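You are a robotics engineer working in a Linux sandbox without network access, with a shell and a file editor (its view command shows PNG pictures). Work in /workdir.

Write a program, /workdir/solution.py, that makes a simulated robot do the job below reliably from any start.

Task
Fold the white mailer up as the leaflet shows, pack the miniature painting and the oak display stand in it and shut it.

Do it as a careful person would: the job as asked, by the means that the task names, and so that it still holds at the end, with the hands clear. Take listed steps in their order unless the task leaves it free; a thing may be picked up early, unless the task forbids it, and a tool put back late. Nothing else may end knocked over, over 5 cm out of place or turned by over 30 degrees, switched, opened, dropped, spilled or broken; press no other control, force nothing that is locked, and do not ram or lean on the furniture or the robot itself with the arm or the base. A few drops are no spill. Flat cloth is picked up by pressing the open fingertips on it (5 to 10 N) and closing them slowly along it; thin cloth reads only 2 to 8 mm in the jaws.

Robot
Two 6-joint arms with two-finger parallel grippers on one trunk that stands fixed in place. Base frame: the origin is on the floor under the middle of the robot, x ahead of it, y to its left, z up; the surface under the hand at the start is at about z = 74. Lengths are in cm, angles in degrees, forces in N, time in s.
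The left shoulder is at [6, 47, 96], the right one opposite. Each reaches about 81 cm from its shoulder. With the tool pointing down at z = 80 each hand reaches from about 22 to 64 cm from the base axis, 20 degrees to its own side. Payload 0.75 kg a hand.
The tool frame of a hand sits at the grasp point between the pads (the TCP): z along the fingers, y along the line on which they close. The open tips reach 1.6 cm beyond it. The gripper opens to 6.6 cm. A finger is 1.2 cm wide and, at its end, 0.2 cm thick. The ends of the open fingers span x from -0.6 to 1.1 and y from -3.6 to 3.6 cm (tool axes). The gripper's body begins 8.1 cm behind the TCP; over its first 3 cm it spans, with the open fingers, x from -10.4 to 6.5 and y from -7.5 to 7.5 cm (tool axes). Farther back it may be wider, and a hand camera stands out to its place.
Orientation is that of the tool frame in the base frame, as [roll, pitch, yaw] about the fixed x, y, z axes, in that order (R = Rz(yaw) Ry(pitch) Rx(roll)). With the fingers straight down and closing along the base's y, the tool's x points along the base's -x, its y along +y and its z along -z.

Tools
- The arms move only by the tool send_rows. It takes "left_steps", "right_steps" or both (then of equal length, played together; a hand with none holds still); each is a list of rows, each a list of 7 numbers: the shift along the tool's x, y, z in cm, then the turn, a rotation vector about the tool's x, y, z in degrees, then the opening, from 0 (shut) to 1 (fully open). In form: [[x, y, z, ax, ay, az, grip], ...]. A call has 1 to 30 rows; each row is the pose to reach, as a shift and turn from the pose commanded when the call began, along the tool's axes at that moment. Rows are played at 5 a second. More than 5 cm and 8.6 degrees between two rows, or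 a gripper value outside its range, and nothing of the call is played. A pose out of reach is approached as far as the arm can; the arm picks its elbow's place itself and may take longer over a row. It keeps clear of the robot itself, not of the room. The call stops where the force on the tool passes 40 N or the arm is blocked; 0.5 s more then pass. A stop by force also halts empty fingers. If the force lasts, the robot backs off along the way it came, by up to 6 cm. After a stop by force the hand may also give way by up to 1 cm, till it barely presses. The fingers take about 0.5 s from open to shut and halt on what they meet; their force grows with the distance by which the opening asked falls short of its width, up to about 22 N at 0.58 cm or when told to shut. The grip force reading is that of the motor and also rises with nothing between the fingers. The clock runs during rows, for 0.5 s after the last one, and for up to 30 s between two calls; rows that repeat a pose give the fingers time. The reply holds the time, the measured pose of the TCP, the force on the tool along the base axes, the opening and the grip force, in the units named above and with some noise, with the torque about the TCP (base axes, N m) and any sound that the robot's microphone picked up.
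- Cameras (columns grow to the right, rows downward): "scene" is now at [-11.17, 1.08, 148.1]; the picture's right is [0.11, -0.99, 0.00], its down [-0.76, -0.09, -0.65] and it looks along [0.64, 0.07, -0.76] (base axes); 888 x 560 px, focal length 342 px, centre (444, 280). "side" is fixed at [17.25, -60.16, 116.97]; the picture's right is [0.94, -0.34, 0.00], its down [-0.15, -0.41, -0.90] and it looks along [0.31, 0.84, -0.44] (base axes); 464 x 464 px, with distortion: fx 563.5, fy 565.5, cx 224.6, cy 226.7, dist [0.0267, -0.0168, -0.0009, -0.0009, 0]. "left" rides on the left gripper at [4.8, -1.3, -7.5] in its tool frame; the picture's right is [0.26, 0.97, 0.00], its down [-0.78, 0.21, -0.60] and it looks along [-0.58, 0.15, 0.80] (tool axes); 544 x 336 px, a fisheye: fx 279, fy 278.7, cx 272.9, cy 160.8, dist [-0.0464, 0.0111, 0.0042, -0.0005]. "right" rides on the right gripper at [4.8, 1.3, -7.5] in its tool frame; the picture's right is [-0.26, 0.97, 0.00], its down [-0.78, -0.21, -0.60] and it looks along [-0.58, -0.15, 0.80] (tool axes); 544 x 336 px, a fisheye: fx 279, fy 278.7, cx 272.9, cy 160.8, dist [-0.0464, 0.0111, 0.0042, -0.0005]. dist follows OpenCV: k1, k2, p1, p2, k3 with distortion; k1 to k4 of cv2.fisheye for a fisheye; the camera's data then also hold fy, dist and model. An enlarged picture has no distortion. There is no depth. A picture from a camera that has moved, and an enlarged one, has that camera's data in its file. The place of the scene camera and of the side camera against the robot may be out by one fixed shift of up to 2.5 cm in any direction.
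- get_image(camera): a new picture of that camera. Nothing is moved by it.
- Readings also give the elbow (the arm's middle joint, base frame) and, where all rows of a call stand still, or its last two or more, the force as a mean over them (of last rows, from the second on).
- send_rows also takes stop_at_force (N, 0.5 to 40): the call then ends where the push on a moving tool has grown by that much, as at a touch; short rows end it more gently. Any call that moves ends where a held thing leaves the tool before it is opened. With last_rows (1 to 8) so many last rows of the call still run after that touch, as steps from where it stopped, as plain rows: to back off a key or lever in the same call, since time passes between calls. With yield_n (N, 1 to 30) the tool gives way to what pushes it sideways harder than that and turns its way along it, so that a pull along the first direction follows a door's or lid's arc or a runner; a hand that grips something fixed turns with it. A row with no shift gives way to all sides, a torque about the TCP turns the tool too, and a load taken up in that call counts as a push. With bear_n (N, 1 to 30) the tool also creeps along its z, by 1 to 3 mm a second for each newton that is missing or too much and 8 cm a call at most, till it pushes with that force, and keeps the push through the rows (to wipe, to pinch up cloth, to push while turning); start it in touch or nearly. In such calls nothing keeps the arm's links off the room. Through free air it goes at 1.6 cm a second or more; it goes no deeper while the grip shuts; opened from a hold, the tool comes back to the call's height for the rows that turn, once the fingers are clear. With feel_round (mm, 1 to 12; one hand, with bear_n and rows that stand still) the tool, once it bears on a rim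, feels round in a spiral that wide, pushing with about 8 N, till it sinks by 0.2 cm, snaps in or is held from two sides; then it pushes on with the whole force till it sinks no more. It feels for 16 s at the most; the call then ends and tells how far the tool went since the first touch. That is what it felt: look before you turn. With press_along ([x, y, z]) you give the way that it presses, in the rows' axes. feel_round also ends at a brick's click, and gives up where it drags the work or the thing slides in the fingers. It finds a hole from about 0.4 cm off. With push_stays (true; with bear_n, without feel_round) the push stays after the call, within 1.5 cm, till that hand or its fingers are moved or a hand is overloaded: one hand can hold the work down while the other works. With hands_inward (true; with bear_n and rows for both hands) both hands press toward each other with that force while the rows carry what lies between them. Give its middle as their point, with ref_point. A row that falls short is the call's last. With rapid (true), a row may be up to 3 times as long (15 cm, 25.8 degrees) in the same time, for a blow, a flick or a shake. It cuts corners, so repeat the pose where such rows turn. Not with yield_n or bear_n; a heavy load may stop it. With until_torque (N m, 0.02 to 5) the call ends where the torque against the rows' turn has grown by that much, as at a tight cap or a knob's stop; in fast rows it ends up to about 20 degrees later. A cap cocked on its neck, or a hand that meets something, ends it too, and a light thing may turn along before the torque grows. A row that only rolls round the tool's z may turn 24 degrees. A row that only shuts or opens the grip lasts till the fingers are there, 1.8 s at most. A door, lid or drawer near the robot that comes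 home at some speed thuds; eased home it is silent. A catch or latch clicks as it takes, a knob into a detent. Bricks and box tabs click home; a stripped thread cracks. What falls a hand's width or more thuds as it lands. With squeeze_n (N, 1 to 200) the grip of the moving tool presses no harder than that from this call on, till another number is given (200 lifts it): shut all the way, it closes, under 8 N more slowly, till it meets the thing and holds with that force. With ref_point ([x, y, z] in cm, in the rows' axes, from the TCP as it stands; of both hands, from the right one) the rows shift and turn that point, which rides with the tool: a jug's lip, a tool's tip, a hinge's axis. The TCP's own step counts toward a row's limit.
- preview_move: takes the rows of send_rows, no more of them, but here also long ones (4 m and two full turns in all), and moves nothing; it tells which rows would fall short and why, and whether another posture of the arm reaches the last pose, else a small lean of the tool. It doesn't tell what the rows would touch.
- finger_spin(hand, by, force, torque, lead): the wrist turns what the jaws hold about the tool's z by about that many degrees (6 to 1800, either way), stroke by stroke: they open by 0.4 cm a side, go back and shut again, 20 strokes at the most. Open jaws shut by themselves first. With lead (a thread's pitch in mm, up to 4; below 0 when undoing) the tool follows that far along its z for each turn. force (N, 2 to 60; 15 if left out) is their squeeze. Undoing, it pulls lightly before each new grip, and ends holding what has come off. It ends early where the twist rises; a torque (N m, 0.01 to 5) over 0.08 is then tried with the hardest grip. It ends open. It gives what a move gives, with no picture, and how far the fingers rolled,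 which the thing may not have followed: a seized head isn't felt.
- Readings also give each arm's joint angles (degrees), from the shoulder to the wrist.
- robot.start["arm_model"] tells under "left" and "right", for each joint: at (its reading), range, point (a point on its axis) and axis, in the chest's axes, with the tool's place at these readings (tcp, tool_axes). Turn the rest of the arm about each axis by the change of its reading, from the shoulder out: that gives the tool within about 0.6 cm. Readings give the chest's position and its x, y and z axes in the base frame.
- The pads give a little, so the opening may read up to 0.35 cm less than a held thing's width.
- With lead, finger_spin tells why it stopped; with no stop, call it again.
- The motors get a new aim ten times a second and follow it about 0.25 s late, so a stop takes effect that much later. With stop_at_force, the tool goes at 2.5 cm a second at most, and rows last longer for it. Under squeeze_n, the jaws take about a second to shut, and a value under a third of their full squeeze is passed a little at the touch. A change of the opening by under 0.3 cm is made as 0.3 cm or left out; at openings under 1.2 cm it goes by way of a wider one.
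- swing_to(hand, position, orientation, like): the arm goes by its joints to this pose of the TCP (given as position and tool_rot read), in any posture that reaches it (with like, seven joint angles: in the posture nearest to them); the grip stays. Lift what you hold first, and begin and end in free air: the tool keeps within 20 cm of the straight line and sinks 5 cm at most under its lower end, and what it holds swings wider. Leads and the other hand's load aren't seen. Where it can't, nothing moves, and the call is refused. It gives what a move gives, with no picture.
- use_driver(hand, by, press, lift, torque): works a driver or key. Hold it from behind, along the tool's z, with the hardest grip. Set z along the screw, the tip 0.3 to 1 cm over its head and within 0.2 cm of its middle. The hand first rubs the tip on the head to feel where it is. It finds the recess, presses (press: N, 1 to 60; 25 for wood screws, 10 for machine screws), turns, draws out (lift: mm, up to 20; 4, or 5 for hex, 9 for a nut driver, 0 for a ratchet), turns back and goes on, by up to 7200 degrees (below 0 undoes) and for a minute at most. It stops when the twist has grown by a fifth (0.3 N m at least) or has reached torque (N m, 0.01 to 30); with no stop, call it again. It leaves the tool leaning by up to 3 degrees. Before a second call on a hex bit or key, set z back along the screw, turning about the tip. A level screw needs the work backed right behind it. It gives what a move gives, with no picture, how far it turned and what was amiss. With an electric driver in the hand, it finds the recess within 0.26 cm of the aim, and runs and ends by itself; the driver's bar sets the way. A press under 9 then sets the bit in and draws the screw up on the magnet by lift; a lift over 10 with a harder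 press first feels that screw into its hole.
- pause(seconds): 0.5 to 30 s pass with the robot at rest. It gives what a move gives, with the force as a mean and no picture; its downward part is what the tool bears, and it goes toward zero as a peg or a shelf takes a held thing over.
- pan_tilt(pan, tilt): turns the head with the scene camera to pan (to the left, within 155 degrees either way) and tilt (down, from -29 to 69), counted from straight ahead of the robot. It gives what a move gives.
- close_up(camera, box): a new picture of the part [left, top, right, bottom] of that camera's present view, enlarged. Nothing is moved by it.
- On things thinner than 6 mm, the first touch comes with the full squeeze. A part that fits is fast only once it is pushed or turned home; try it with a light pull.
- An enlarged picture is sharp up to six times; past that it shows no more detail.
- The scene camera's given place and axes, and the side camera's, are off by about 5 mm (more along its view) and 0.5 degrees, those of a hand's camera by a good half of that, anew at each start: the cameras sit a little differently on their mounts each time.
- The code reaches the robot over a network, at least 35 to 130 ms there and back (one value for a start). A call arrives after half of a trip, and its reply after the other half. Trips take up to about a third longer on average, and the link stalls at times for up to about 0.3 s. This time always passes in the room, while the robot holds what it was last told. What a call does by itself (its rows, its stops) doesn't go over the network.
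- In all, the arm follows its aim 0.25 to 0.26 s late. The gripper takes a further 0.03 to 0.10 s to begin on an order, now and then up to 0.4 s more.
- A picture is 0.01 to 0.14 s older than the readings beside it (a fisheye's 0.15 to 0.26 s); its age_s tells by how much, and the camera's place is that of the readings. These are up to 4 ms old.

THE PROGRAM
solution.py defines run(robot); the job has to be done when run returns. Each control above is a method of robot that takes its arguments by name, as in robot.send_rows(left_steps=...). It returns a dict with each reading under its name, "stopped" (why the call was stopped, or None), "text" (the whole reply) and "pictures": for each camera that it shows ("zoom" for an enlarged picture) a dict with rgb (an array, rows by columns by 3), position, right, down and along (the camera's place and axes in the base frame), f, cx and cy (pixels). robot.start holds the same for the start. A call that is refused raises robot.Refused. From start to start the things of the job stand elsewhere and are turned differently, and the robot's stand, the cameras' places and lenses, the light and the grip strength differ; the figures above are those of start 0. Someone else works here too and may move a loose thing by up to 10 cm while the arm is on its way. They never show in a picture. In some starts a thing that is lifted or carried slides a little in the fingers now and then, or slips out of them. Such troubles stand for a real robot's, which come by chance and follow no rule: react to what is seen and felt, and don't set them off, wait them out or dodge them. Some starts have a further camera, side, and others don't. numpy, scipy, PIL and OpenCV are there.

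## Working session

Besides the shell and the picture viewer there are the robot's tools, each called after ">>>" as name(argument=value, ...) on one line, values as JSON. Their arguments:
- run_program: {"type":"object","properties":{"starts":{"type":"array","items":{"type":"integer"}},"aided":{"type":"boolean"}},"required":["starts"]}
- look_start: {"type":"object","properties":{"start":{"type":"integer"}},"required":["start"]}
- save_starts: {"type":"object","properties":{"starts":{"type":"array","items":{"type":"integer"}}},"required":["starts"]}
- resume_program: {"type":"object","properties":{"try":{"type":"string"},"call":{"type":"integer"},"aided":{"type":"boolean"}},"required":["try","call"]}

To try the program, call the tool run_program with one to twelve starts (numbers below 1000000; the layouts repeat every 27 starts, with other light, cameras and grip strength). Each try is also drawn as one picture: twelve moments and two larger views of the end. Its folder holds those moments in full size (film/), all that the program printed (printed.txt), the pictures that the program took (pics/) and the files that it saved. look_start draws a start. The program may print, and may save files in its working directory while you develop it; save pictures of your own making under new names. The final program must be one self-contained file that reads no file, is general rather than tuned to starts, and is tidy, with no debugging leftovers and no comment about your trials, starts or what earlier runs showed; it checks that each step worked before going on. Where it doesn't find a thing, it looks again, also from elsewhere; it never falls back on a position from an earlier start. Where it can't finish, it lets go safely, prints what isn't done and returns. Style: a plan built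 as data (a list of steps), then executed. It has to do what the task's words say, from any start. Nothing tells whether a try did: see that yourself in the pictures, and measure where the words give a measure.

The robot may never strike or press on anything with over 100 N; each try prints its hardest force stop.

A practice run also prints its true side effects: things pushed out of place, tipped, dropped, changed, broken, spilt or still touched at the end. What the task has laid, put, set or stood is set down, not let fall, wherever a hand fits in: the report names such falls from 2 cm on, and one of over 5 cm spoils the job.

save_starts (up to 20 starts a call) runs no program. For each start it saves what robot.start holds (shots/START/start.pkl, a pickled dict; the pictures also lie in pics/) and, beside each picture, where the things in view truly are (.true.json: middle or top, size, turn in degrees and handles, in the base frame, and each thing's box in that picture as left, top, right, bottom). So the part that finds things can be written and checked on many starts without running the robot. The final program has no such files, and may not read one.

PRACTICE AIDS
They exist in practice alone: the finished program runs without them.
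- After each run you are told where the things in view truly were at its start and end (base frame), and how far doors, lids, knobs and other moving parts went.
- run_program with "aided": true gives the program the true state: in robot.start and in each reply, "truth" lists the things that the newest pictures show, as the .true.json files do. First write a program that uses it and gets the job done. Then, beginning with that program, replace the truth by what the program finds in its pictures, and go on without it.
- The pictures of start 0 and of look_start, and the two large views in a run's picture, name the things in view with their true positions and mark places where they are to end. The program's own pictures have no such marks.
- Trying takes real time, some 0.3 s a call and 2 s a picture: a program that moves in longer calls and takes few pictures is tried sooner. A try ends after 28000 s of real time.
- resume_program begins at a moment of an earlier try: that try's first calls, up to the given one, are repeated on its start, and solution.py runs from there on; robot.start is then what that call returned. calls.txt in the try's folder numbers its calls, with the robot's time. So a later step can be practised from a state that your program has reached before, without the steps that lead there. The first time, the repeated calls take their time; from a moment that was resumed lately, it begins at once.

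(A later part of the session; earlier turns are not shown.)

>>> run_program(starts=[0,1,2,3,5,7,8,12], aided=true)

```text
start 0: the program ran to its end; ended at 1214 s after 655 calls; force stops 0; side effects: none; picture: runs/062_start0/film.png
truly, at the start (base frame, cm): white mailer middle [28.0, 10.6, 74.1], turned -113.0 degrees; miniature painting middle [29.4, 47.2, 74.9], turned 117.0 degrees; white mailer inside top [28.4, 10.4, 74.3], turned -113.0 degrees; oak display stand middle [42.0, -13.7, 74.8], turned 179.0 degrees; white mailer right back ear middle [31.4, -3.3, 74.1], turned to 0.0 degrees (shut 90.0, open 0.0); white mailer right outer wall middle [23.3, -0.7, 74.1], turned to -0.0 degrees (shut 90.0, open 0.0); white mailer back wall middle [36.0, 7.3, 74.1], turned to -0.0 degrees (shut 90.0, open 0.0); white mailer right wall top middle [22.0, -3.8, 74.1], turned to 0.0 degrees (shut 90.0, open 0.0); white mailer left inner wall middle [35.3, 27.9, 74.1], turned to 0.0 degrees (shut 90.0, open 0.0); white mailer right inner wall middle [20.7, -6.7, 74.1], turned to 0.0 degrees (shut 90.0, open 0.0); white mailer right front ear middle [15.8, 3.3, 74.1], turned to -0.0 degrees (shut 90.0, open 0.0); white mailer right lid wing middle [39.8, -5.6, 74.1], turned to 0.0 degrees (shut 90.0, open 0.0); white mailer left wall top middle [34.1, 25.0, 74.1], turned to 0.0 degrees (shut 90.0, open 0.0); white mailer front wall middle [20.1, 13.9, 74.1], turned to 0.0 degrees (shut 90.0, open 0.0); white mailer lid middle [43.8, 4.0, 74.1], turned to -0.0 degrees (shut 90.0, open 0.0); white mailer left outer wall middle [32.8, 21.9, 74.1], turned to -0.0 degrees (shut 90.0, open 0.0)
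truly, at the end (base frame, cm): white mailer middle [38.3, 4.8, 74.1], turned -90.0 degrees; miniature painting middle [38.5, 7.6, 75.2], turned 1.0 degrees; white mailer inside top [38.7, 4.8, 74.3], turned -90.0 degrees; oak display stand middle [38.9, 1.3, 75.1], turned 179.0 degrees; white mailer left wall top middle [38.4, 13.8, 80.1], turned to 79.6 degrees (shut 90.0, open 0.0); white mailer left outer wall middle [38.4, 14.1, 77.1], turned to 89.6 degrees (shut 90.0, open 0.0); white mailer left front ear middle [35.2, 13.8, 77.0], turned to 89.5 degrees (shut 90.0, open 0.0); white mailer left inner wall middle [38.4, 13.4, 77.3], turned to 99.6 degrees (shut 90.0, open 0.0); white mailer left lid wing middle [38.4, 12.9, 77.7], turned to 92.2 degrees (shut 90.0, open 0.0); white mailer left back ear middle [41.5, 13.8, 76.9], turned to 89.5 degrees (shut 90.0, open 0.0); white mailer right wall top middle [38.2, -4.2, 80.1], turned to 79.4 degrees (shut 90.0, open 0.0); white mailer right outer wall middle [38.2, -4.6, 77.1], turned to 89.6 degrees (shut 90.0, open 0.0); white mailer right front ear middle [35.0, -4.2, 77.0], turned to 89.5 degrees (shut 90.0, open 0.0); white mailer right inner wall middle [38.2, -3.8, 77.3], turned to 99.8 degrees (shut 90.0, open 0.0); white mailer right lid wing middle [38.3, -3.2, 77.7], turned to 96.1 degrees (shut 90.0, open 0.0); white mailer right back ear middle [41.3, -4.2, 76.9], turned to 89.5 degrees (shut 90.0, open 0.0)
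truly, parts that move: white mailer right back ear turns from 90 (shut) to 0 (open) degrees: 0 at the start, -1.2 to 136.6 on the way, 89.5 at the end; white mailer right outer wall turns from 90 (shut) to 0 (open) degrees: -0 at the start, -0 to 90.4 on the way, 89.6 at the end; white mailer back wall turns from 90 (shut) to 0 (open) degrees: -0 at the start, -0 to 140.4 on the way, 91.2 at the end; white mailer right wall top turns from 90 (shut) to 0 (open) degrees: 0 at the start, -0.4 to 90.6 on the way, 79.4 at the end; white mailer left inner wall turns from 90 (shut) to 0 (open) degrees: 0 at the start, 0 to 109.8 on the way, 99.6 at the end; white mailer right inner wall turns from 90 (shut) to 0 (open) degrees: 0 at the start, 0 to 107.6 on the way, 99.8 at the end; white mailer right front ear turns from 90 (shut) to 0 (open) degrees: -0 at the start, -4.2 to 142.2 on the way, 89.5 at the end; white mailer right lid wing turns from 90 (shut) to 0 (open) degrees: 0 at the start, 0 to 160.8 on the way, 96.1 at the end
Try 1 to lift the right side off the table: the right inner is at 1 degrees
Try 2 to lift the right side off the table: the right inner is at 2 degrees
Try 1 to fold the front wall up: the front wall slipped from the fingers
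Try 1 to pack the painting: the miniature painting is not where it was
Try 2 to pack the painting: the miniature painting is not where it was
Try 1 to shut the lid: the lid is at 83 degrees
All done.

start 1: the program ran to its end; ended at 853 s after 464 calls; force stops 3, the hardest at 40 N; side effects: none; picture: runs/062_start1/film.png
truly, at the start (base frame, cm): white mailer middle [36.4, 16.6, 74.1], turned -71.0 degrees; miniature painting middle [42.9, 48.8, 74.9], turned -47.0 degrees; white mailer inside top [36.8, 16.8, 74.3], turned -71.0 degrees; oak display stand middle [43.7, -16.2, 74.8], turned 94.0 degrees; white mailer left wall top middle [31.3, 31.4, 74.1], turned to 0.0 degrees (shut 90.0, open 0.0); white mailer left outer wall middle [32.4, 28.3, 74.1], turned to -0.0 degrees (shut 90.0, open 0.0); white mailer left inner wall middle [30.2, 34.4, 74.1], turned to 0.0 degrees (shut 90.0, open 0.0); white mailer left back ear middle [40.6, 30.3, 74.1], turned to 0.0 degrees (shut 90.0, open 0.0); white mailer left front ear middle [24.6, 24.7, 74.1], turned to -0.0 degrees (shut 90.0, open 0.0); white mailer left lid wing middle [49.2, 32.1, 74.1], turned to 0.0 degrees (shut 90.0, open 0.0); white mailer back wall middle [44.5, 19.5, 74.1], turned to -0.0 degrees (shut 90.0, open 0.0); white mailer right front ear middle [32.2, 3.0, 74.1], turned to -0.0 degrees (shut 90.0, open 0.0); white mailer lid middle [52.5, 22.3, 74.1], turned to -0.0 degrees (shut 90.0, open 0.0); white mailer front wall middle [28.3, 13.8, 74.1], turned to 0.0 degrees (shut 90.0, open 0.0); white mailer right outer wall middle [40.5, 5.0, 74.1], turned to -0.0 degrees (shut 90.0, open 0.0); white mailer right wall top middle [41.5, 1.9, 74.1],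 turned to 0.0 degrees (shut 90.0, open 0.0)
truly, at the end (base frame, cm): white mailer middle [41.4, 4.2, 74.1], turned -77.0 degrees; miniature painting middle [41.8, 49.2, 74.9], turned 2.0 degrees; white mailer inside top [41.8, 4.3, 74.3], turned -77.0 degrees; oak display stand middle [48.3, -25.2, 74.8], turned 180.0 degrees; white mailer left lid wing middle [45.9, 15.8, 85.6], turned to 10.8 degrees (shut 90.0, open 0.0); white mailer left wall top middle [38.5, 16.9, 79.1], turned to 35.1 degrees (shut 90.0, open 0.0); white mailer left inner wall middle [39.1, 14.3, 80.5], turned to 71.7 degrees (shut 90.0, open 0.0); white mailer right inner wall middle [45.4, -13.9, 75.2], turned to 21.9 degrees (shut 90.0, open 0.0); white mailer left outer wall middle [38.9, 15.2, 76.5], turned to 51.6 degrees (shut 90.0, open 0.0); white mailer left back ear middle [42.8, 14.2, 77.3], turned to 81.1 degrees (shut 90.0, open 0.0); white mailer left front ear middle [35.5, 12.3, 77.5], turned to 87.5 degrees (shut 90.0, open 0.0); white mailer right wall top middle [44.8, -11.0, 74.2], turned to 0.1 degrees (shut 90.0, open 0.0); white mailer right front ear middle [39.5, -5.6, 77.5], turned to 86.0 degrees (shut 90.0, open 0.0); white mailer right lid wing middle [50.8, -4.3, 85.5], turned to 0.3 degrees (shut 90.0, open 0.0); white mailer tuck flap middle [49.7, 6.1, 93.4], turned to 0.1 degrees (shut 90.0, open 0.0); white mailer right outer wall middle [44.1, -7.8, 74.2], turned to 0.0 degrees (shut 90.0, open 0.0)
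truly, parts that move: white mailer left wall top turns from 90 (shut) to 0 (open) degrees: 0 at the start, -0.2 to 60 on the way, 35.1 at the end; white mailer left outer wall turns from 90 (shut) to 0 (open) degrees: -0 at the start, -0.1 to 91 on the way, 51.6 at the end; white mailer left inner wall turns from 90 (shut) to 0 (open) degrees: 0 at the start, 0 to 123.9 on the way, 71.7 at the end; white mailer left back ear turns from 90 (shut) to 0 (open) degrees: 0 at the start, -7.7 to 136.2 on the way, 81.1 at the end; white mailer left front ear turns from 90 (shut) to 0 (open) degrees: -0 at the start, -1.1 to 146.5 on the way, 87.5 at the end; white mailer left lid wing turns from 90 (shut) to 0 (open) degrees: 0 at the start, 0 to 40.3 on the way, 10.8 at the end; white mailer back wall turns from 90 (shut) to 0 (open) degrees: -0 at the start, -0 to 139.9 on the way, 81.7 at the end; white mailer right front ear turns from 90 (shut) to 0 (open) degrees: -0 at the start, -1.1 to 144.1 on the way, 86 at the end
Try 1 to fold and lock the left side: the left outer is at 52 degrees
Try 2 to fold and lock the left side: stopped in row 3 (left hand): the force on the tool passed its limit at 40 N (the readings are from after the stop); the commanded pose is now the measured one
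Try 3 to fold and lock the left side: stopped in row 3 (left hand): the force on the tool passed its limit at 40 N (the readings are from after the stop); the commanded pose is now the measured one
Try 4 to fold and lock the left side: stopped in row 3 (left hand): the force on the tool passed its limit at 40 N (the readings are from after the stop); the commanded pose is now the measured one
Not done: 11 fold and lock the left side

start 2: the program ran to its end; ended at 924 s after 494 calls; force stops 3, the hardest at 40 N; side effects: none; picture: runs/062_start2/film.png
truly, at the start (base frame, cm): white mailer middle [30.1, 17.0, 74.1], turned -62.0 degrees; miniature painting middle [43.4, 48.2, 74.9], turned 16.0 degrees; white mailer inside top [30.5, 17.2, 74.3], turned -62.0 degrees; oak display stand middle [33.1, -24.4, 74.8], turned 71.0 degrees; white mailer right front ear middle [28.0, 2.9, 74.1], turned to -0.0 degrees (shut 90.0, open 0.0); white mailer right outer wall middle [35.9, 6.1, 74.1], turned to -0.0 degrees (shut 90.0, open 0.0); white mailer right wall top middle [37.4, 3.2, 74.1], turned to 0.0 degrees (shut 90.0, open 0.0); white mailer right inner wall middle [38.9, 0.4, 74.1], turned to 0.0 degrees (shut 90.0, open 0.0); white mailer front wall middle [22.5, 13.0, 74.1], turned to 0.0 degrees (shut 90.0, open 0.0); white mailer left lid wing middle [40.4, 34.2, 74.1], turned to 0.0 degrees (shut 90.0, open 0.0); white mailer left back ear middle [32.2, 31.1, 74.1], turned to 0.0 degrees (shut 90.0, open 0.0); white mailer right back ear middle [43.0, 10.8, 74.1], turned to 0.0 degrees (shut 90.0, open 0.0); white mailer left wall top middle [22.8, 30.7, 74.1], turned to 0.0 degrees (shut 90.0, open 0.0); white mailer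 left inner wall middle [21.3, 33.6, 74.1], turned to 0.0 degrees (shut 90.0, open 0.0); white mailer lid middle [45.2, 25.0, 74.1], turned to -0.0 degrees (shut 90.0, open 0.0); white mailer back wall middle [37.7, 21.0, 74.1], turned to -0.0 degrees (shut 90.0, open 0.0)
truly, at the end (base frame, cm): white mailer middle [44.2, 1.1, 74.1], turned -93.0 degrees; miniature painting middle [42.8, 48.8, 74.9], turned -2.0 degrees; white mailer inside top [44.6, 1.1, 74.3], turned -93.0 degrees; oak display stand middle [48.6, -26.1, 74.8], turned 0.0 degrees; white mailer right inner wall middle [43.2, -17.5, 75.2], turned to 20.0 degrees (shut 90.0, open 0.0); white mailer left inner wall middle [44.8, 12.2, 81.8], turned to 9.4 degrees (shut 90.0, open 0.0); white mailer left wall top middle [44.9, 14.0, 79.1], turned to 62.4 degrees (shut 90.0, open 0.0); white mailer right lid wing middle [50.9, -9.6, 85.5], turned to 0.5 degrees (shut 90.0, open 0.0); white mailer right wall top middle [43.4, -14.5, 74.2], turned to 0.1 degrees (shut 90.0, open 0.0); white mailer right front ear middle [39.6, -8.1, 77.5], turned to 80.6 degrees (shut 90.0, open 0.0); white mailer left lid wing middle [51.6, 11.1, 85.6], turned to 12.1 degrees (shut 90.0, open 0.0); white mailer left front ear middle [40.6, 10.5, 77.5], turned to 85.1 degrees (shut 90.0, open 0.0); white mailer right outer wall middle [43.6, -11.2, 74.2], turned to 0.0 degrees (shut 90.0, open 0.0); white mailer left outer wall middle [44.8, 12.3, 76.5], turned to 51.5 degrees (shut 90.0, open 0.0); white mailer right back ear middle [47.3, -8.5, 77.3], turned to 79.4 degrees (shut 90.0, open 0.0); white mailer left back ear middle [48.3, 10.1, 77.3], turned to 84.7 degrees (shut 90.0, open 0.0)
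truly, parts that move: white mailer right front ear turns from 90 (shut) to 0 (open) degrees: -0 at the start, -1 to 135.5 on the way, 80.6 at the end; white mailer right outer wall turns from 90 (shut) to 0 (open) degrees: -0 at the start, -0.1 to 1.4 on the way, 0 at the end; white mailer right wall top turns from 90 (shut) to 0 (open) degrees: 0 at the start, -0.3 to 0.2 on the way, 0.1 at the end; white mailer right inner wall turns from 90 (shut) to 0 (open) degrees: 0 at the start, 0 to 51.4 on the way, 20 at the end; white mailer front wall turns from 90 (shut) to 0 (open) degrees: 0 at the start, 0 to 124.5 on the way, 73.9 at the end; white mailer left lid wing turns from 90 (shut) to 0 (open) degrees: 0 at the start, 0 to 39.6 on the way, 12.1 at the end; white mailer left back ear turns from 90 (shut) to 0 (open) degrees: 0 at the start, -7.3 to 142.3 on the way, 84.7 at the end; white mailer right back ear turns from 90 (shut) to 0 (open) degrees: 0 at the start, -1.3 to 133.5 on the way, 79.4 at the end
Try 1 to fold the front wall up: the front wall slipped from the fingers
Try 1 to fold and lock the left side: the left outer is at 50 degrees
Try 2 to fold and lock the left side: stopped in row 3 (left hand): the force on the tool passed its limit at 40 N (the readings are from after the stop); the commanded pose is now the measured one
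Try 3 to fold and lock the left side: stopped in row 3 (left hand): the force on the tool passed its limit at 40 N (the readings are from after the stop); the commanded pose is now the measured one
Try 4 to fold and lock the left side: stopped in row 3 (left hand): the force on the tool passed its limit at 40 N (the readings are from after the stop); the commanded pose is now the measured one
Not done: 11 fold and lock the left side

start 3: the program ran to its end; ended at 969 s after 536 calls; force stops 1, the hardest at 43 N; side effects: none; picture: runs/062_start3/film.png
truly, at the start (base frame, cm): white mailer middle [38.6, 10.6, 74.1], turned -77.0 degrees; miniature painting middle [37.7, 41.0, 74.9], turned -121.0 degrees; white mailer inside top [38.9, 10.7, 74.3], turned -77.0 degrees; oak display stand middle [60.1, -10.6, 74.8], turned 86.0 degrees; grey paint cup middle [45.0, -73.0, 94.6], turned 180.0 degrees; paint rag middle [53.6, -49.8, 92.3], its own corners [[53.4, -51.4, 91.4], [46.8, -59.9, 91.1], [40.6, -44.0, 91.6], [64.3, -41.1, 91.3]], 49% lying open; white mailer left back ear middle [44.3, 23.7, 74.1], turned to 0.0 degrees (shut 90.0, open 0.0); white mailer left inner wall middle [34.4, 28.9, 74.1], turned to 0.0 degrees (shut 90.0, open 0.0); white mailer left wall top middle [35.1, 25.8, 74.1], turned to 0.0 degrees (shut 90.0, open 0.0); white mailer left outer wall middle [35.8, 22.6, 74.1], turned to -0.0 degrees (shut 90.0, open 0.0); white mailer left lid wing middle [52.9, 24.5, 74.1], turned to 0.0 degrees (shut 90.0, open 0.0); white mailer left front ear middle [27.7, 19.9, 74.1], turned to -0.0 degrees (shut 90.0, open 0.0); white mailer back wall middle [47.0, 12.5, 74.1], turned to -0.0 degrees (shut 90.0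, open 0.0); white mailer lid middle [55.2, 14.4, 74.1], turned to -0.0 degrees (shut 90.0, open 0.0); white mailer front wall middle [30.2, 8.7, 74.1], turned to 0.0 degrees (shut 90.0, open 0.0); white mailer tuck flap middle [63.0, 16.2, 74.1], turned to -0.0 degrees (shut 90.0, open 0.0)
truly, at the end (base frame, cm): white mailer middle [39.1, 3.6, 74.1], turned -95.0 degrees; miniature painting middle [41.3, 49.3, 74.9], turned -180.0 degrees; white mailer inside top [39.5, 3.5, 74.3], turned -95.0 degrees; oak display stand middle [47.8, -25.0, 74.8], turned -3.0 degrees; white mailer left inner wall middle [40.8, 21.9, 75.6], turned to 31.6 degrees (shut 90.0, open 0.0); white mailer right inner wall middle [37.4, -15.0, 75.2], turned to 21.5 degrees (shut 90.0, open 0.0); white mailer left lid wing middle [47.2, 13.2, 85.5], turned to 12.4 degrees (shut 90.0, open 0.0); white mailer right lid wing middle [45.8, -7.5, 85.5], turned to 0.3 degrees (shut 90.0, open 0.0); white mailer left wall top middle [40.6, 19.1, 74.2], turned to -1.0 degrees (shut 90.0, open 0.0); white mailer left front ear middle [36.3, 13.1, 77.3], turned to 83.5 degrees (shut 90.0, open 0.0); white mailer right wall top middle [37.7, -12.0, 74.2], turned to 0.1 degrees (shut 90.0, open 0.0); white mailer left outer wall middle [40.3, 15.8, 74.2], turned to 0.2 degrees (shut 90.0, open 0.0); white mailer left back ear middle [43.7, 12.6, 77.3], turned to 80.9 degrees (shut 90.0, open 0.0); white mailer right outer wall middle [38.0, -8.7, 74.2], turned to 0.0 degrees (shut 90.0, open 0.0); white mailer right front ear middle [34.6, -5.4, 77.3], turned to 82.8 degrees (shut 90.0, open 0.0); white mailer right back ear middle [42.0, -6.0, 77.4], turned to 83.6 degrees (shut 90.0, open 0.0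)
truly, parts that move: white mailer left back ear turns from 90 (shut) to 0 (open) degrees: 0 at the start, -7.8 to 136.7 on the way, 80.9 at the end; white mailer left inner wall turns from 90 (shut) to 0 (open) degrees: 0 at the start, 0 to 51.4 on the way, 31.6 at the end; white mailer left wall top turns from 90 (shut) to 0 (open) degrees: 0 at the start, -1.5 to 1.3 on the way, -1 at the end; white mailer left outer wall turns from 90 (shut) to 0 (open) degrees: -0 at the start, -1.1 to 1.3 on the way, 0.2 at the end; white mailer left lid wing turns from 90 (shut) to 0 (open) degrees: 0 at the start, 0 to 39.1 on the way, 12.4 at the end; white mailer left front ear turns from 90 (shut) to 0 (open) degrees: -0 at the start, -2.2 to 140 on the way, 83.5 at the end; white mailer back wall turns from 90 (shut) to 0 (open) degrees: -0 at the start, -0 to 139.9 on the way, 80.1 at the end; white mailer lid turns from 90 (shut) to 0 (open) degrees: -0 at the start, -0 to 4.5 on the way, 0 at the end
Try 1 to fold and lock the left side: stopped in row 2 (left hand): the force on the tool passed its limit at 43 N (the readings are from after the stop); the commanded pose is now the measured one
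Try 2 to fold and lock the left side: the left outer is at -0 degrees
Try 1 to fold and lock the right side: the left hand did not get hold of the card
Try 2 to fold and lock the right side: the left hand did not get hold of the card
Try 3 to fold and lock the right side: the left hand did not get hold of the card
Try 4 to fold and lock the right side: the left hand did not get hold of the card
Not done: 12 fold and lock the right side

start 5: the program ran to its end; ended at 134 s after 124 calls; force stops 0; side effects: none; picture: runs/062_start5/film.png
truly, at the start (base frame, cm): white mailer middle [32.6, 15.1, 74.1], turned -57.0 degrees; miniature painting middle [25.9, 46.7, 74.9], turned 76.0 degrees; white mailer inside top [32.9, 15.3, 74.3], turned -57.0 degrees; oak display stand middle [40.2, -23.5, 74.8], turned 154.0 degrees; white mailer right front ear middle [31.6, 0.8, 74.1], turned to -0.0 degrees (shut 90.0, open 0.0); white mailer front wall middle [25.4, 10.5, 74.1], turned to 0.0 degrees (shut 90.0, open 0.0); white mailer right outer wall middle [39.2, 4.7, 74.1], turned to -0.0 degrees (shut 90.0, open 0.0); white mailer right wall top middle [41.0, 1.9, 74.1], turned to 0.0 degrees (shut 90.0, open 0.0); white mailer right inner wall middle [42.7, -0.8, 74.1], turned to 0.0 degrees (shut 90.0, open 0.0); white mailer left lid wing middle [41.4, 33.0, 74.1], turned to 0.0 degrees (shut 90.0, open 0.0); white mailer left back ear middle [33.5, 29.3, 74.1], turned to 0.0 degrees (shut 90.0, open 0.0); white mailer right back ear middle [45.9, 10.0, 74.1], turned to 0.0 degrees (shut 90.0, open 0.0); white mailer lid middle [47.0, 24.2, 74.1], turned to -0.0 degrees (shut 90.0, open 0.0); white mailer left front ear middle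 [19.3, 20.2, 74.1], turned to -0.0 degrees (shut 90.0, open 0.0); white mailer back wall middle [39.9, 19.7, 74.1], turned to -0.0 degrees (shut 90.0, open 0.0); white mailer left outer wall middle [26.0, 25.4, 74.1], turned to -0.0 degrees (shut 90.0, open 0.0)
truly, at the end (base frame, cm): white mailer middle [32.6, 15.1, 74.1], turned -57.0 degrees; miniature painting middle [25.9, 46.7, 74.9], turned 76.0 degrees; white mailer inside top [32.9, 15.3, 74.3], turned -57.0 degrees; oak display stand middle [47.8, -25.8, 74.8], turned -180.0 degrees; white mailer left back ear middle [33.5, 29.3, 74.1], turned to 0.0 degrees (shut 90.0, open 0.0); white mailer left lid wing middle [41.4, 33.0, 74.1], turned to 0.0 degrees (shut 90.0, open 0.0); white mailer left outer wall middle [26.0, 25.4, 74.1], turned to -0.0 degrees (shut 90.0, open 0.0); white mailer left wall top middle [24.2, 28.2, 74.1], turned to 0.0 degrees (shut 90.0, open 0.0); white mailer back wall middle [39.9, 19.7, 74.1], turned to -0.0 degrees (shut 90.0, open 0.0); white mailer lid middle [47.0, 24.2, 74.1], turned to -0.0 degrees (shut 90.0, open 0.0); white mailer left inner wall middle [22.5, 30.9, 74.1], turned to 0.0 degrees (shut 90.0, open 0.0); white mailer tuck flap middle [53.8, 28.6, 74.1], turned to -0.0 degrees (shut 90.0, open 0.0); white mailer left front ear middle [19.3, 20.2, 74.1], turned to -0.0 degrees (shut 90.0, open 0.0); paint rag middle [48.6, -54.8, 92.3], its own corners [[48.4, -56.4, 91.4], [41.8, -64.9, 91.1], [35.6, -49.0, 91.6], [59.3, -46.1, 91.3]], 49% lying open; white mailer right lid wing middle [52.6, 15.6, 74.1], turned to 0.0 degrees (shut 90.0, open 0.0); white mailer front wall middle [25.4, 10.5, 74.1], turned to 0.0 degrees (shut 90.0, open 0.0)
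truly, parts that move: white mailer right front ear turns from 90 (shut) to 0 (open) degrees: -0 at the start, -0 to -0 on the way, -0 at the end; white mailer front wall turns from 90 (shut) to 0 (open) degrees: 0 at the start, 0 to 0 on the way, 0 at the end; white mailer right outer wall turns from 90 (shut) to 0 (open) degrees: -0 at the start, -0 to -0 on the way, -0 at the end; white mailer right wall top turns from 90 (shut) to 0 (open) degrees: 0 at the start, 0 to 0 on the way, 0 at the end; white mailer right inner wall turns from 90 (shut) to 0 (open) degrees: 0 at the start, 0 to 0 on the way, 0 at the end; white mailer left lid wing turns from 90 (shut) to 0 (open) degrees: 0 at the start, 0 to 0 on the way, 0 at the end; white mailer left back ear turns from 90 (shut) to 0 (open) degrees: 0 at the start, 0 to 0 on the way, 0 at the end; white mailer right back ear turns from 90 (shut) to 0 (open) degrees: 0 at the start, 0 to 0 on the way, 0 at the end
Try 1 to move the painting clear of the folding: the miniature painting is not where it was
Try 2 to move the painting clear of the folding: the miniature painting is not where it was
Try 3 to move the painting clear of the folding: the miniature painting is not where it was
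Try 4 to move the painting clear of the folding: the miniature painting is not where it was
Not done: 2 move the painting clear of the folding

start 7: the program ran to its end; ended at 1174 s after 633 calls; force stops 0; side effects: none; picture: runs/062_start7/film.png
truly, at the start (base frame, cm): white mailer middle [30.6, 14.0, 74.1], turned -124.0 degrees; miniature painting middle [28.4, 43.5, 74.9], turned 88.0 degrees; white mailer inside top [30.9, 13.8, 74.3], turned -124.0 degrees; oak display stand middle [35.8, -17.9, 74.8], turned 41.0 degrees; white mailer right back ear middle [31.2, -0.3, 74.1], turned to 0.0 degrees (shut 90.0, open 0.0); white mailer right outer wall middle [23.7, 3.8, 74.1], turned to -0.0 degrees (shut 90.0, open 0.0); white mailer right wall top middle [21.9, 1.1, 74.1], turned to 0.0 degrees (shut 90.0, open 0.0); white mailer right inner wall middle [20.1, -1.6, 74.1], turned to 0.0 degrees (shut 90.0, open 0.0); white mailer right lid wing middle [39.0, -4.2, 74.1], turned to 0.0 degrees (shut 90.0, open 0.0); white mailer back wall middle [37.7, 9.2, 74.1], turned to -0.0 degrees (shut 90.0, open 0.0); white mailer left inner wall middle [41.1, 29.6, 74.1], turned to 0.0 degrees (shut 90.0, open 0.0); white mailer left front ear middle [30.0, 28.3, 74.1], turned to -0.0 degrees (shut 90.0, open 0.0); white mailer right front ear middle [17.1, 9.2, 74.1], turned to -0.0 degrees (shut 90.0, open 0.0); white mailer left wall top middle [39.3, 26.9, 74.1], turned to 0.0 degrees (shut 90.0, open 0.0); white mailer lid middle [44.7, 4.5, 74.1], turned to -0.0 degrees (shut 90.0, open 0.0); white mailer left outer wall middle [37.5, 24.2, 74.1], turned to -0.0 degrees (shut 90.0, open 0.0)
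truly, at the end (base frame, cm): white mailer middle [38.2, 5.2, 74.1], turned -89.0 degrees; miniature painting middle [38.5, 8.0, 75.2], turned -179.0 degrees; white mailer inside top [38.6, 5.2, 74.3], turned -89.0 degrees; oak display stand middle [39.2, 1.9, 75.1], turned -180.0 degrees; white mailer left wall top middle [38.1, 14.3, 80.1], turned to 79.6 degrees (shut 90.0, open 0.0); white mailer left outer wall middle [38.1, 14.6, 77.1], turned to 89.6 degrees (shut 90.0, open 0.0); white mailer left front ear middle [34.9, 14.2, 77.0], turned to 89.5 degrees (shut 90.0, open 0.0); white mailer left inner wall middle [38.1, 13.9, 77.3], turned to 99.6 degrees (shut 90.0, open 0.0); white mailer left lid wing middle [38.1, 13.2, 77.7], turned to 96.0 degrees (shut 90.0, open 0.0); white mailer left back ear middle [41.2, 14.3, 76.9], turned to 89.5 degrees (shut 90.0, open 0.0); white mailer right wall top middle [38.4, -3.8, 80.1], turned to 79.5 degrees (shut 90.0, open 0.0); white mailer right outer wall middle [38.4, -4.1, 77.1], turned to 89.6 degrees (shut 90.0, open 0.0); white mailer right front ear middle [35.2, -3.8, 77.0], turned to 89.5 degrees (shut 90.0, open 0.0); white mailer right inner wall middle [38.3, -3.4, 77.3], turned to 99.6 degrees (shut 90.0, open 0.0); white mailer right back ear middle [41.5, -3.7, 76.9], turned to 89.5 degrees (shut 90.0, open 0.0); paint rag middle [48.6, -54.8, 92.3], its own corners [[48.4, -56.4, 91.4], [41.8, -64.9, 91.1], [35.6, -49.0, 91.6], [59.3, -46.1, 91.3]], 49% lying open
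truly, parts that move: white mailer right back ear turns from 90 (shut) to 0 (open) degrees: 0 at the start, -1.2 to 136.5 on the way, 89.5 at the end; white mailer right outer wall turns from 90 (shut) to 0 (open) degrees: -0 at the start, -0.1 to 90.4 on the way, 89.6 at the end; white mailer right wall top turns from 90 (shut) to 0 (open) degrees: 0 at the start, -0.2 to 96.8 on the way, 79.5 at the end; white mailer right inner wall turns from 90 (shut) to 0 (open) degrees: 0 at the start, 0 to 109.9 on the way, 99.6 at the end; white mailer right lid wing turns from 90 (shut) to 0 (open) degrees: 0 at the start, 0 to 162.1 on the way, 96 at the end; white mailer back wall turns from 90 (shut) to 0 (open) degrees: -0 at the start, -0 to 137.6 on the way, 91.2 at the end; white mailer left inner wall turns from 90 (shut) to 0 (open) degrees: 0 at the start, 0 to 107.4 on the way, 99.6 at the end; white mailer left front ear turns from 90 (shut) to 0 (open) degrees: -0 at the start, -3.7 to 143.4 on the way, 89.5 at the end
Try 1 to move the painting clear of the folding: the miniature painting is not where it was
Try 2 to move the painting clear of the folding: the miniature painting is not where it was
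Try 1 to bend the right wing: swing_to was refused: it found no way there; nothing moved
All done.

start 8: the program ran to its end; ended at 427 s after 301 calls; force stops 1, the hardest at 57 N; side effects: none; picture: runs/062_start8/film.png
truly, at the start (base frame, cm): white mailer middle [32.1, 16.1, 74.1], turned -125.0 degrees; miniature painting middle [40.9, 42.3, 74.9], turned -36.0 degrees; white mailer inside top [32.4, 15.9, 74.3], turned -125.0 degrees; oak display stand middle [49.2, -16.5, 74.8], turned -32.0 degrees; white mailer left inner wall middle [42.8, 31.6, 74.1], turned to 0.0 degrees (shut 90.0, open 0.0); white mailer left wall top middle [41.0, 28.9, 74.1], turned to 0.0 degrees (shut 90.0, open 0.0); white mailer left front ear middle [31.7, 30.4, 74.1], turned to -0.0 degrees (shut 90.0, open 0.0); white mailer left outer wall middle [39.1, 26.2, 74.1], turned to -0.0 degrees (shut 90.0, open 0.0); white mailer right back ear middle [32.5, 1.9, 74.1], turned to 0.0 degrees (shut 90.0, open 0.0); white mailer left back ear middle [45.6, 20.7, 74.1], turned to 0.0 degrees (shut 90.0, open 0.0); white mailer right wall top middle [23.2, 3.3, 74.1], turned to 0.0 degrees (shut 90.0, open 0.0); white mailer right inner wall middle [21.4, 0.7, 74.1], turned to 0.0 degrees (shut 90.0, open 0.0); white mailer right outer wall middle [25.1, 6.0, 74.1], turned to -0.0 degrees (shut 90.0, open 0.0); white mailer right lid wing middle [40.3, -2.1, 74.1], turned to 0.0 degrees (shut 90.0, open 0.0); white mailer front wall middle [25.1, 21.0, 74.1], turned to 0.0 degrees (shut 90.0, open 0.0); white mailer back wall middle [39.2, 11.2, 74.1], turned to -0.0 degrees (shut 90.0, open 0.0)
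truly, at the end (base frame, cm): white mailer middle [33.5, 33.8, 75.0], turned -83.0 degrees; miniature painting middle [40.8, 50.0, 74.9], turned 1.0 degrees; white mailer inside top [33.9, 33.9, 75.2], turned -83.0 degrees; oak display stand middle [48.0, -24.7, 74.8], turned 2.0 degrees; white mailer front wall middle [27.4, 32.9, 77.9], turned to 79.9 degrees (shut 90.0, open 0.0); white mailer back wall middle [42.1, 34.8, 75.1], turned to -1.1 degrees (shut 90.0, open 0.0); white mailer right front ear middle [28.7, 21.5, 77.1], turned to -1.3 degrees (shut 90.0, open 0.0); white mailer left front ear middle [26.1, 44.3, 78.4], turned to -0.9 degrees (shut 90.0, open 0.0); white mailer right outer wall middle [35.0, 21.6, 74.4], turned to 0.9 degrees (shut 90.0, open 0.0); white mailer right back ear middle [43.3, 23.4, 74.5], turned to 1.3 degrees (shut 90.0, open 0.0); white mailer left outer wall middle [32.1, 46.0, 75.8], turned to 1.1 degrees (shut 90.0, open 0.0); white mailer left back ear middle [40.6, 46.2, 75.9], turned to 2.5 degrees (shut 90.0, open 0.0); white mailer right wall top middle [35.4, 18.4, 74.2], turned to -0.6 degrees (shut 90.0, open 0.0); white mailer lid middle [50.5, 35.8, 74.9], turned to -1.2 degrees (shut 90.0, open 0.0); white mailer left wall top middle [31.7, 49.3, 76.1], turned to 0.1 degrees (shut 90.0, open 0.0); white mailer right inner wall middle [35.7, 15.3, 75.0], turned to 18.4 degrees (shut 90.0, open 0.0)
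truly, parts that move: white mailer left inner wall turns from 90 (shut) to 0 (open) degrees: 0 at the start, 0 to 51.9 on the way, 21.5 at the end; white mailer left wall top turns from 90 (shut) to 0 (open) degrees: 0 at the start, 0 to 0.8 on the way, 0.1 at the end; white mailer left front ear turns from 90 (shut) to 0 (open) degrees: -0 at the start, -1 to 0.1 on the way, -0.9 at the end; white mailer left outer wall turns from 90 (shut) to 0 (open) degrees: -0 at the start, -0 to 1.1 on the way, 1.1 at the end; white mailer right back ear turns from 90 (shut) to 0 (open) degrees: 0 at the start, 0 to 1.3 on the way, 1.3 at the end; white mailer left back ear turns from 90 (shut) to 0 (open) degrees: 0 at the start, 0 to 2.5 on the way, 2.5 at the end; white mailer right wall top turns from 90 (shut) to 0 (open) degrees: 0 at the start, -1 to 0.3 on the way, -0.6 at the end; white mailer right inner wall turns from 90 (shut) to 0 (open) degrees: 0 at the start, 0 to 49 on the way, 18.4 at the end
Try 1 to lift the right side off the table: the right inner is at 5 degrees
Try 1 to fold the front wall up: the front wall slipped from the fingers
Try 2 to fold the front wall up: the front wall slipped from the fingers
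Try 3 to fold the front wall up: stopped in row 4 (left hand): the force on the tool passed its limit at 57 N (the readings are from after the stop); the commanded pose is now the measured one
Try 1 to raise the back wall: the right hand cannot reach [33.8 19.7 82. ]
Try 2 to raise the back wall: the right hand cannot reach [33.8 19.7 82. ]
Try 3 to raise the back wall: the right hand cannot reach [33.8 19.7 82. ]
Try 4 to raise the back wall: the right hand cannot reach [33.8 19.7 82. ]
Not done: 7 raise the back wall

start 12: the program ran to its end; ended at 988 s after 549 calls; force stops 6, the hardest at 49 N; side effects: none; picture: runs/062_start12/film.png
truly, at the start (base frame, cm): white mailer middle [30.0, 8.8, 74.1], turned -118.0 degrees; miniature painting middle [54.8, 36.6, 74.9], turned -46.0 degrees; white mailer inside top [30.4, 8.6, 74.3], turned -118.0 degrees; oak display stand middle [26.8, -19.8, 74.8], turned -9.0 degrees; white mailer right back ear middle [32.1, -5.3, 74.1], turned to 0.0 degrees (shut 90.0, open 0.0); white mailer right outer wall middle [24.3, -2.1, 74.1], turned to -0.0 degrees (shut 90.0, open 0.0); white mailer right wall top middle [22.7, -5.0, 74.1], turned to 0.0 degrees (shut 90.0, open 0.0); white mailer right inner wall middle [21.2, -7.8, 74.1], turned to 0.0 degrees (shut 90.0, open 0.0); white mailer back wall middle [37.6, 4.7, 74.1], turned to -0.0 degrees (shut 90.0, open 0.0); white mailer right lid wing middle [40.3, -8.4, 74.1], turned to 0.0 degrees (shut 90.0, open 0.0); white mailer right front ear middle [17.2, 2.6, 74.1], turned to -0.0 degrees (shut 90.0, open 0.0); white mailer left wall top middle [37.3, 22.6, 74.1], turned to 0.0 degrees (shut 90.0, open 0.0); white mailer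 left inner wall middle [38.8, 25.4, 74.1], turned to 0.0 degrees (shut 90.0, open 0.0); white mailer left front ear middle [27.9, 22.9, 74.1], turned to -0.0 degrees (shut 90.0, open 0.0); white mailer left outer wall middle [35.8, 19.7, 74.1], turned to -0.0 degrees (shut 90.0, open 0.0); white mailer lid middle [45.1, 0.8, 74.1], turned to -0.0 degrees (shut 90.0, open 0.0)
truly, at the end (base frame, cm): white mailer middle [45.3, 5.9, 74.1], turned -103.0 degrees; miniature painting middle [42.5, 49.0, 74.9], turned -178.0 degrees; white mailer inside top [45.7, 5.8, 74.3], turned -103.0 degrees; oak display stand middle [48.0, -25.7, 74.8], turned 0.0 degrees; white mailer left inner wall middle [48.6, 20.7, 81.6], turned to 3.3 degrees (shut 90.0, open 0.0); white mailer left wall top middle [48.3, 19.1, 78.8], turned to 11.0 degrees (shut 90.0, open 0.0); white mailer left front ear middle [43.8, 15.8, 77.3], turned to 82.3 degrees (shut 90.0, open 0.0); white mailer right inner wall middle [41.3, -12.3, 75.2], turned to 21.9 degrees (shut 90.0, open 0.0); white mailer left lid wing middle [52.5, 13.3, 85.8], turned to 73.1 degrees (shut 90.0, open 0.0); white mailer left outer wall middle [47.8, 17.0, 76.3], turned to 46.8 degrees (shut 90.0, open 0.0); white mailer right lid wing middle [50.4, -5.9, 85.5], turned to 0.2 degrees (shut 90.0, open 0.0); white mailer right wall top middle [41.9, -9.3, 74.2], turned to -0.1 degrees (shut 90.0, open 0.0); white mailer left back ear middle [50.9, 14.1, 77.3], turned to 83.8 degrees (shut 90.0, open 0.0); white mailer front wall middle [39.4, 7.2, 77.0], turned to 80.9 degrees (shut 90.0, open 0.0); white mailer right outer wall middle [42.7, -6.1, 74.2], turned to 0.0 degrees (shut 90.0, open 0.0); paint rag middle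 [48.6, -54.8, 92.3], its own corners [[48.4, -56.4, 91.4], [41.8, -64.9, 91.1], [35.6, -49.0, 91.6], [59.3, -46.1, 91.3]], 49% lying open
truly, parts that move: white mailer right back ear turns from 90 (shut) to 0 (open) degrees: 0 at the start, -1.3 to 134.2 on the way, 79.8 at the end; white mailer right outer wall turns from 90 (shut) to 0 (open) degrees: -0 at the start, -0.3 to 5.6 on the way, 0 at the end; white mailer right wall top turns from 90 (shut) to 0 (open) degrees: 0 at the start, -0.3 to 0.3 on the way, -0.1 at the end; white mailer right inner wall turns from 90 (shut) to 0 (open) degrees: 0 at the start, 0 to 52.5 on the way, 21.9 at the end; white mailer back wall turns from 90 (shut) to 0 (open) degrees: -0 at the start, -1.6 to 140.7 on the way, 81.4 at the end; white mailer right lid wing turns from 90 (shut) to 0 (open) degrees: 0 at the start, 0 to 0.2 on the way, 0.2 at the end; white mailer right front ear turns from 90 (shut) to 0 (open) degrees: -0 at the start, -2.4 to 145.5 on the way, 86.8 at the end; white mailer left wall top turns from 90 (shut) to 0 (open) degrees: 0 at the start, -2.7 to 21.5 on the way, 11 at the end
Try 1 to move the painting clear of the folding: the miniature painting is not where it was
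Try 2 to move the painting clear of the folding: the miniature painting is not where it was
Try 1 to fold the front wall up: the front wall slipped from the fingers
Try 2 to fold the front wall up: stopped in row 13 (left hand): the force on the tool passed its limit at 40 N (the readings are from after the stop); the commanded pose is now the measured one
Try 1 to fold and lock the left side: stopped in row 3 (left hand): the force on the tool passed its limit at 40 N (the readings are from after the stop); the commanded pose is now the measured one
Try 2 to fold and lock the left side: stopped in row 3 (left hand): the force on the tool passed its limit at 40 N (the readings are from after the stop); the commanded pose is now the measured one
Try 3 to fold and lock the left side: stopped in row 20 (left hand): the force on the tool passed its limit at 40 N (the readings are from after the stop); the commanded pose is now the measured one
Taking the left hand away: stopped in row 6 (left hand): the force on the tool passed its limit at 40 N (the readings are from after the stop); the commanded pose is now the measured one
Try 4 to fold and lock the left side: stopped in row 3 (left hand): the force on the tool passed its limit at 49 N (the readings are from after the stop); the commanded pose is now the measured one
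Not done: 11 fold and lock the left side
```

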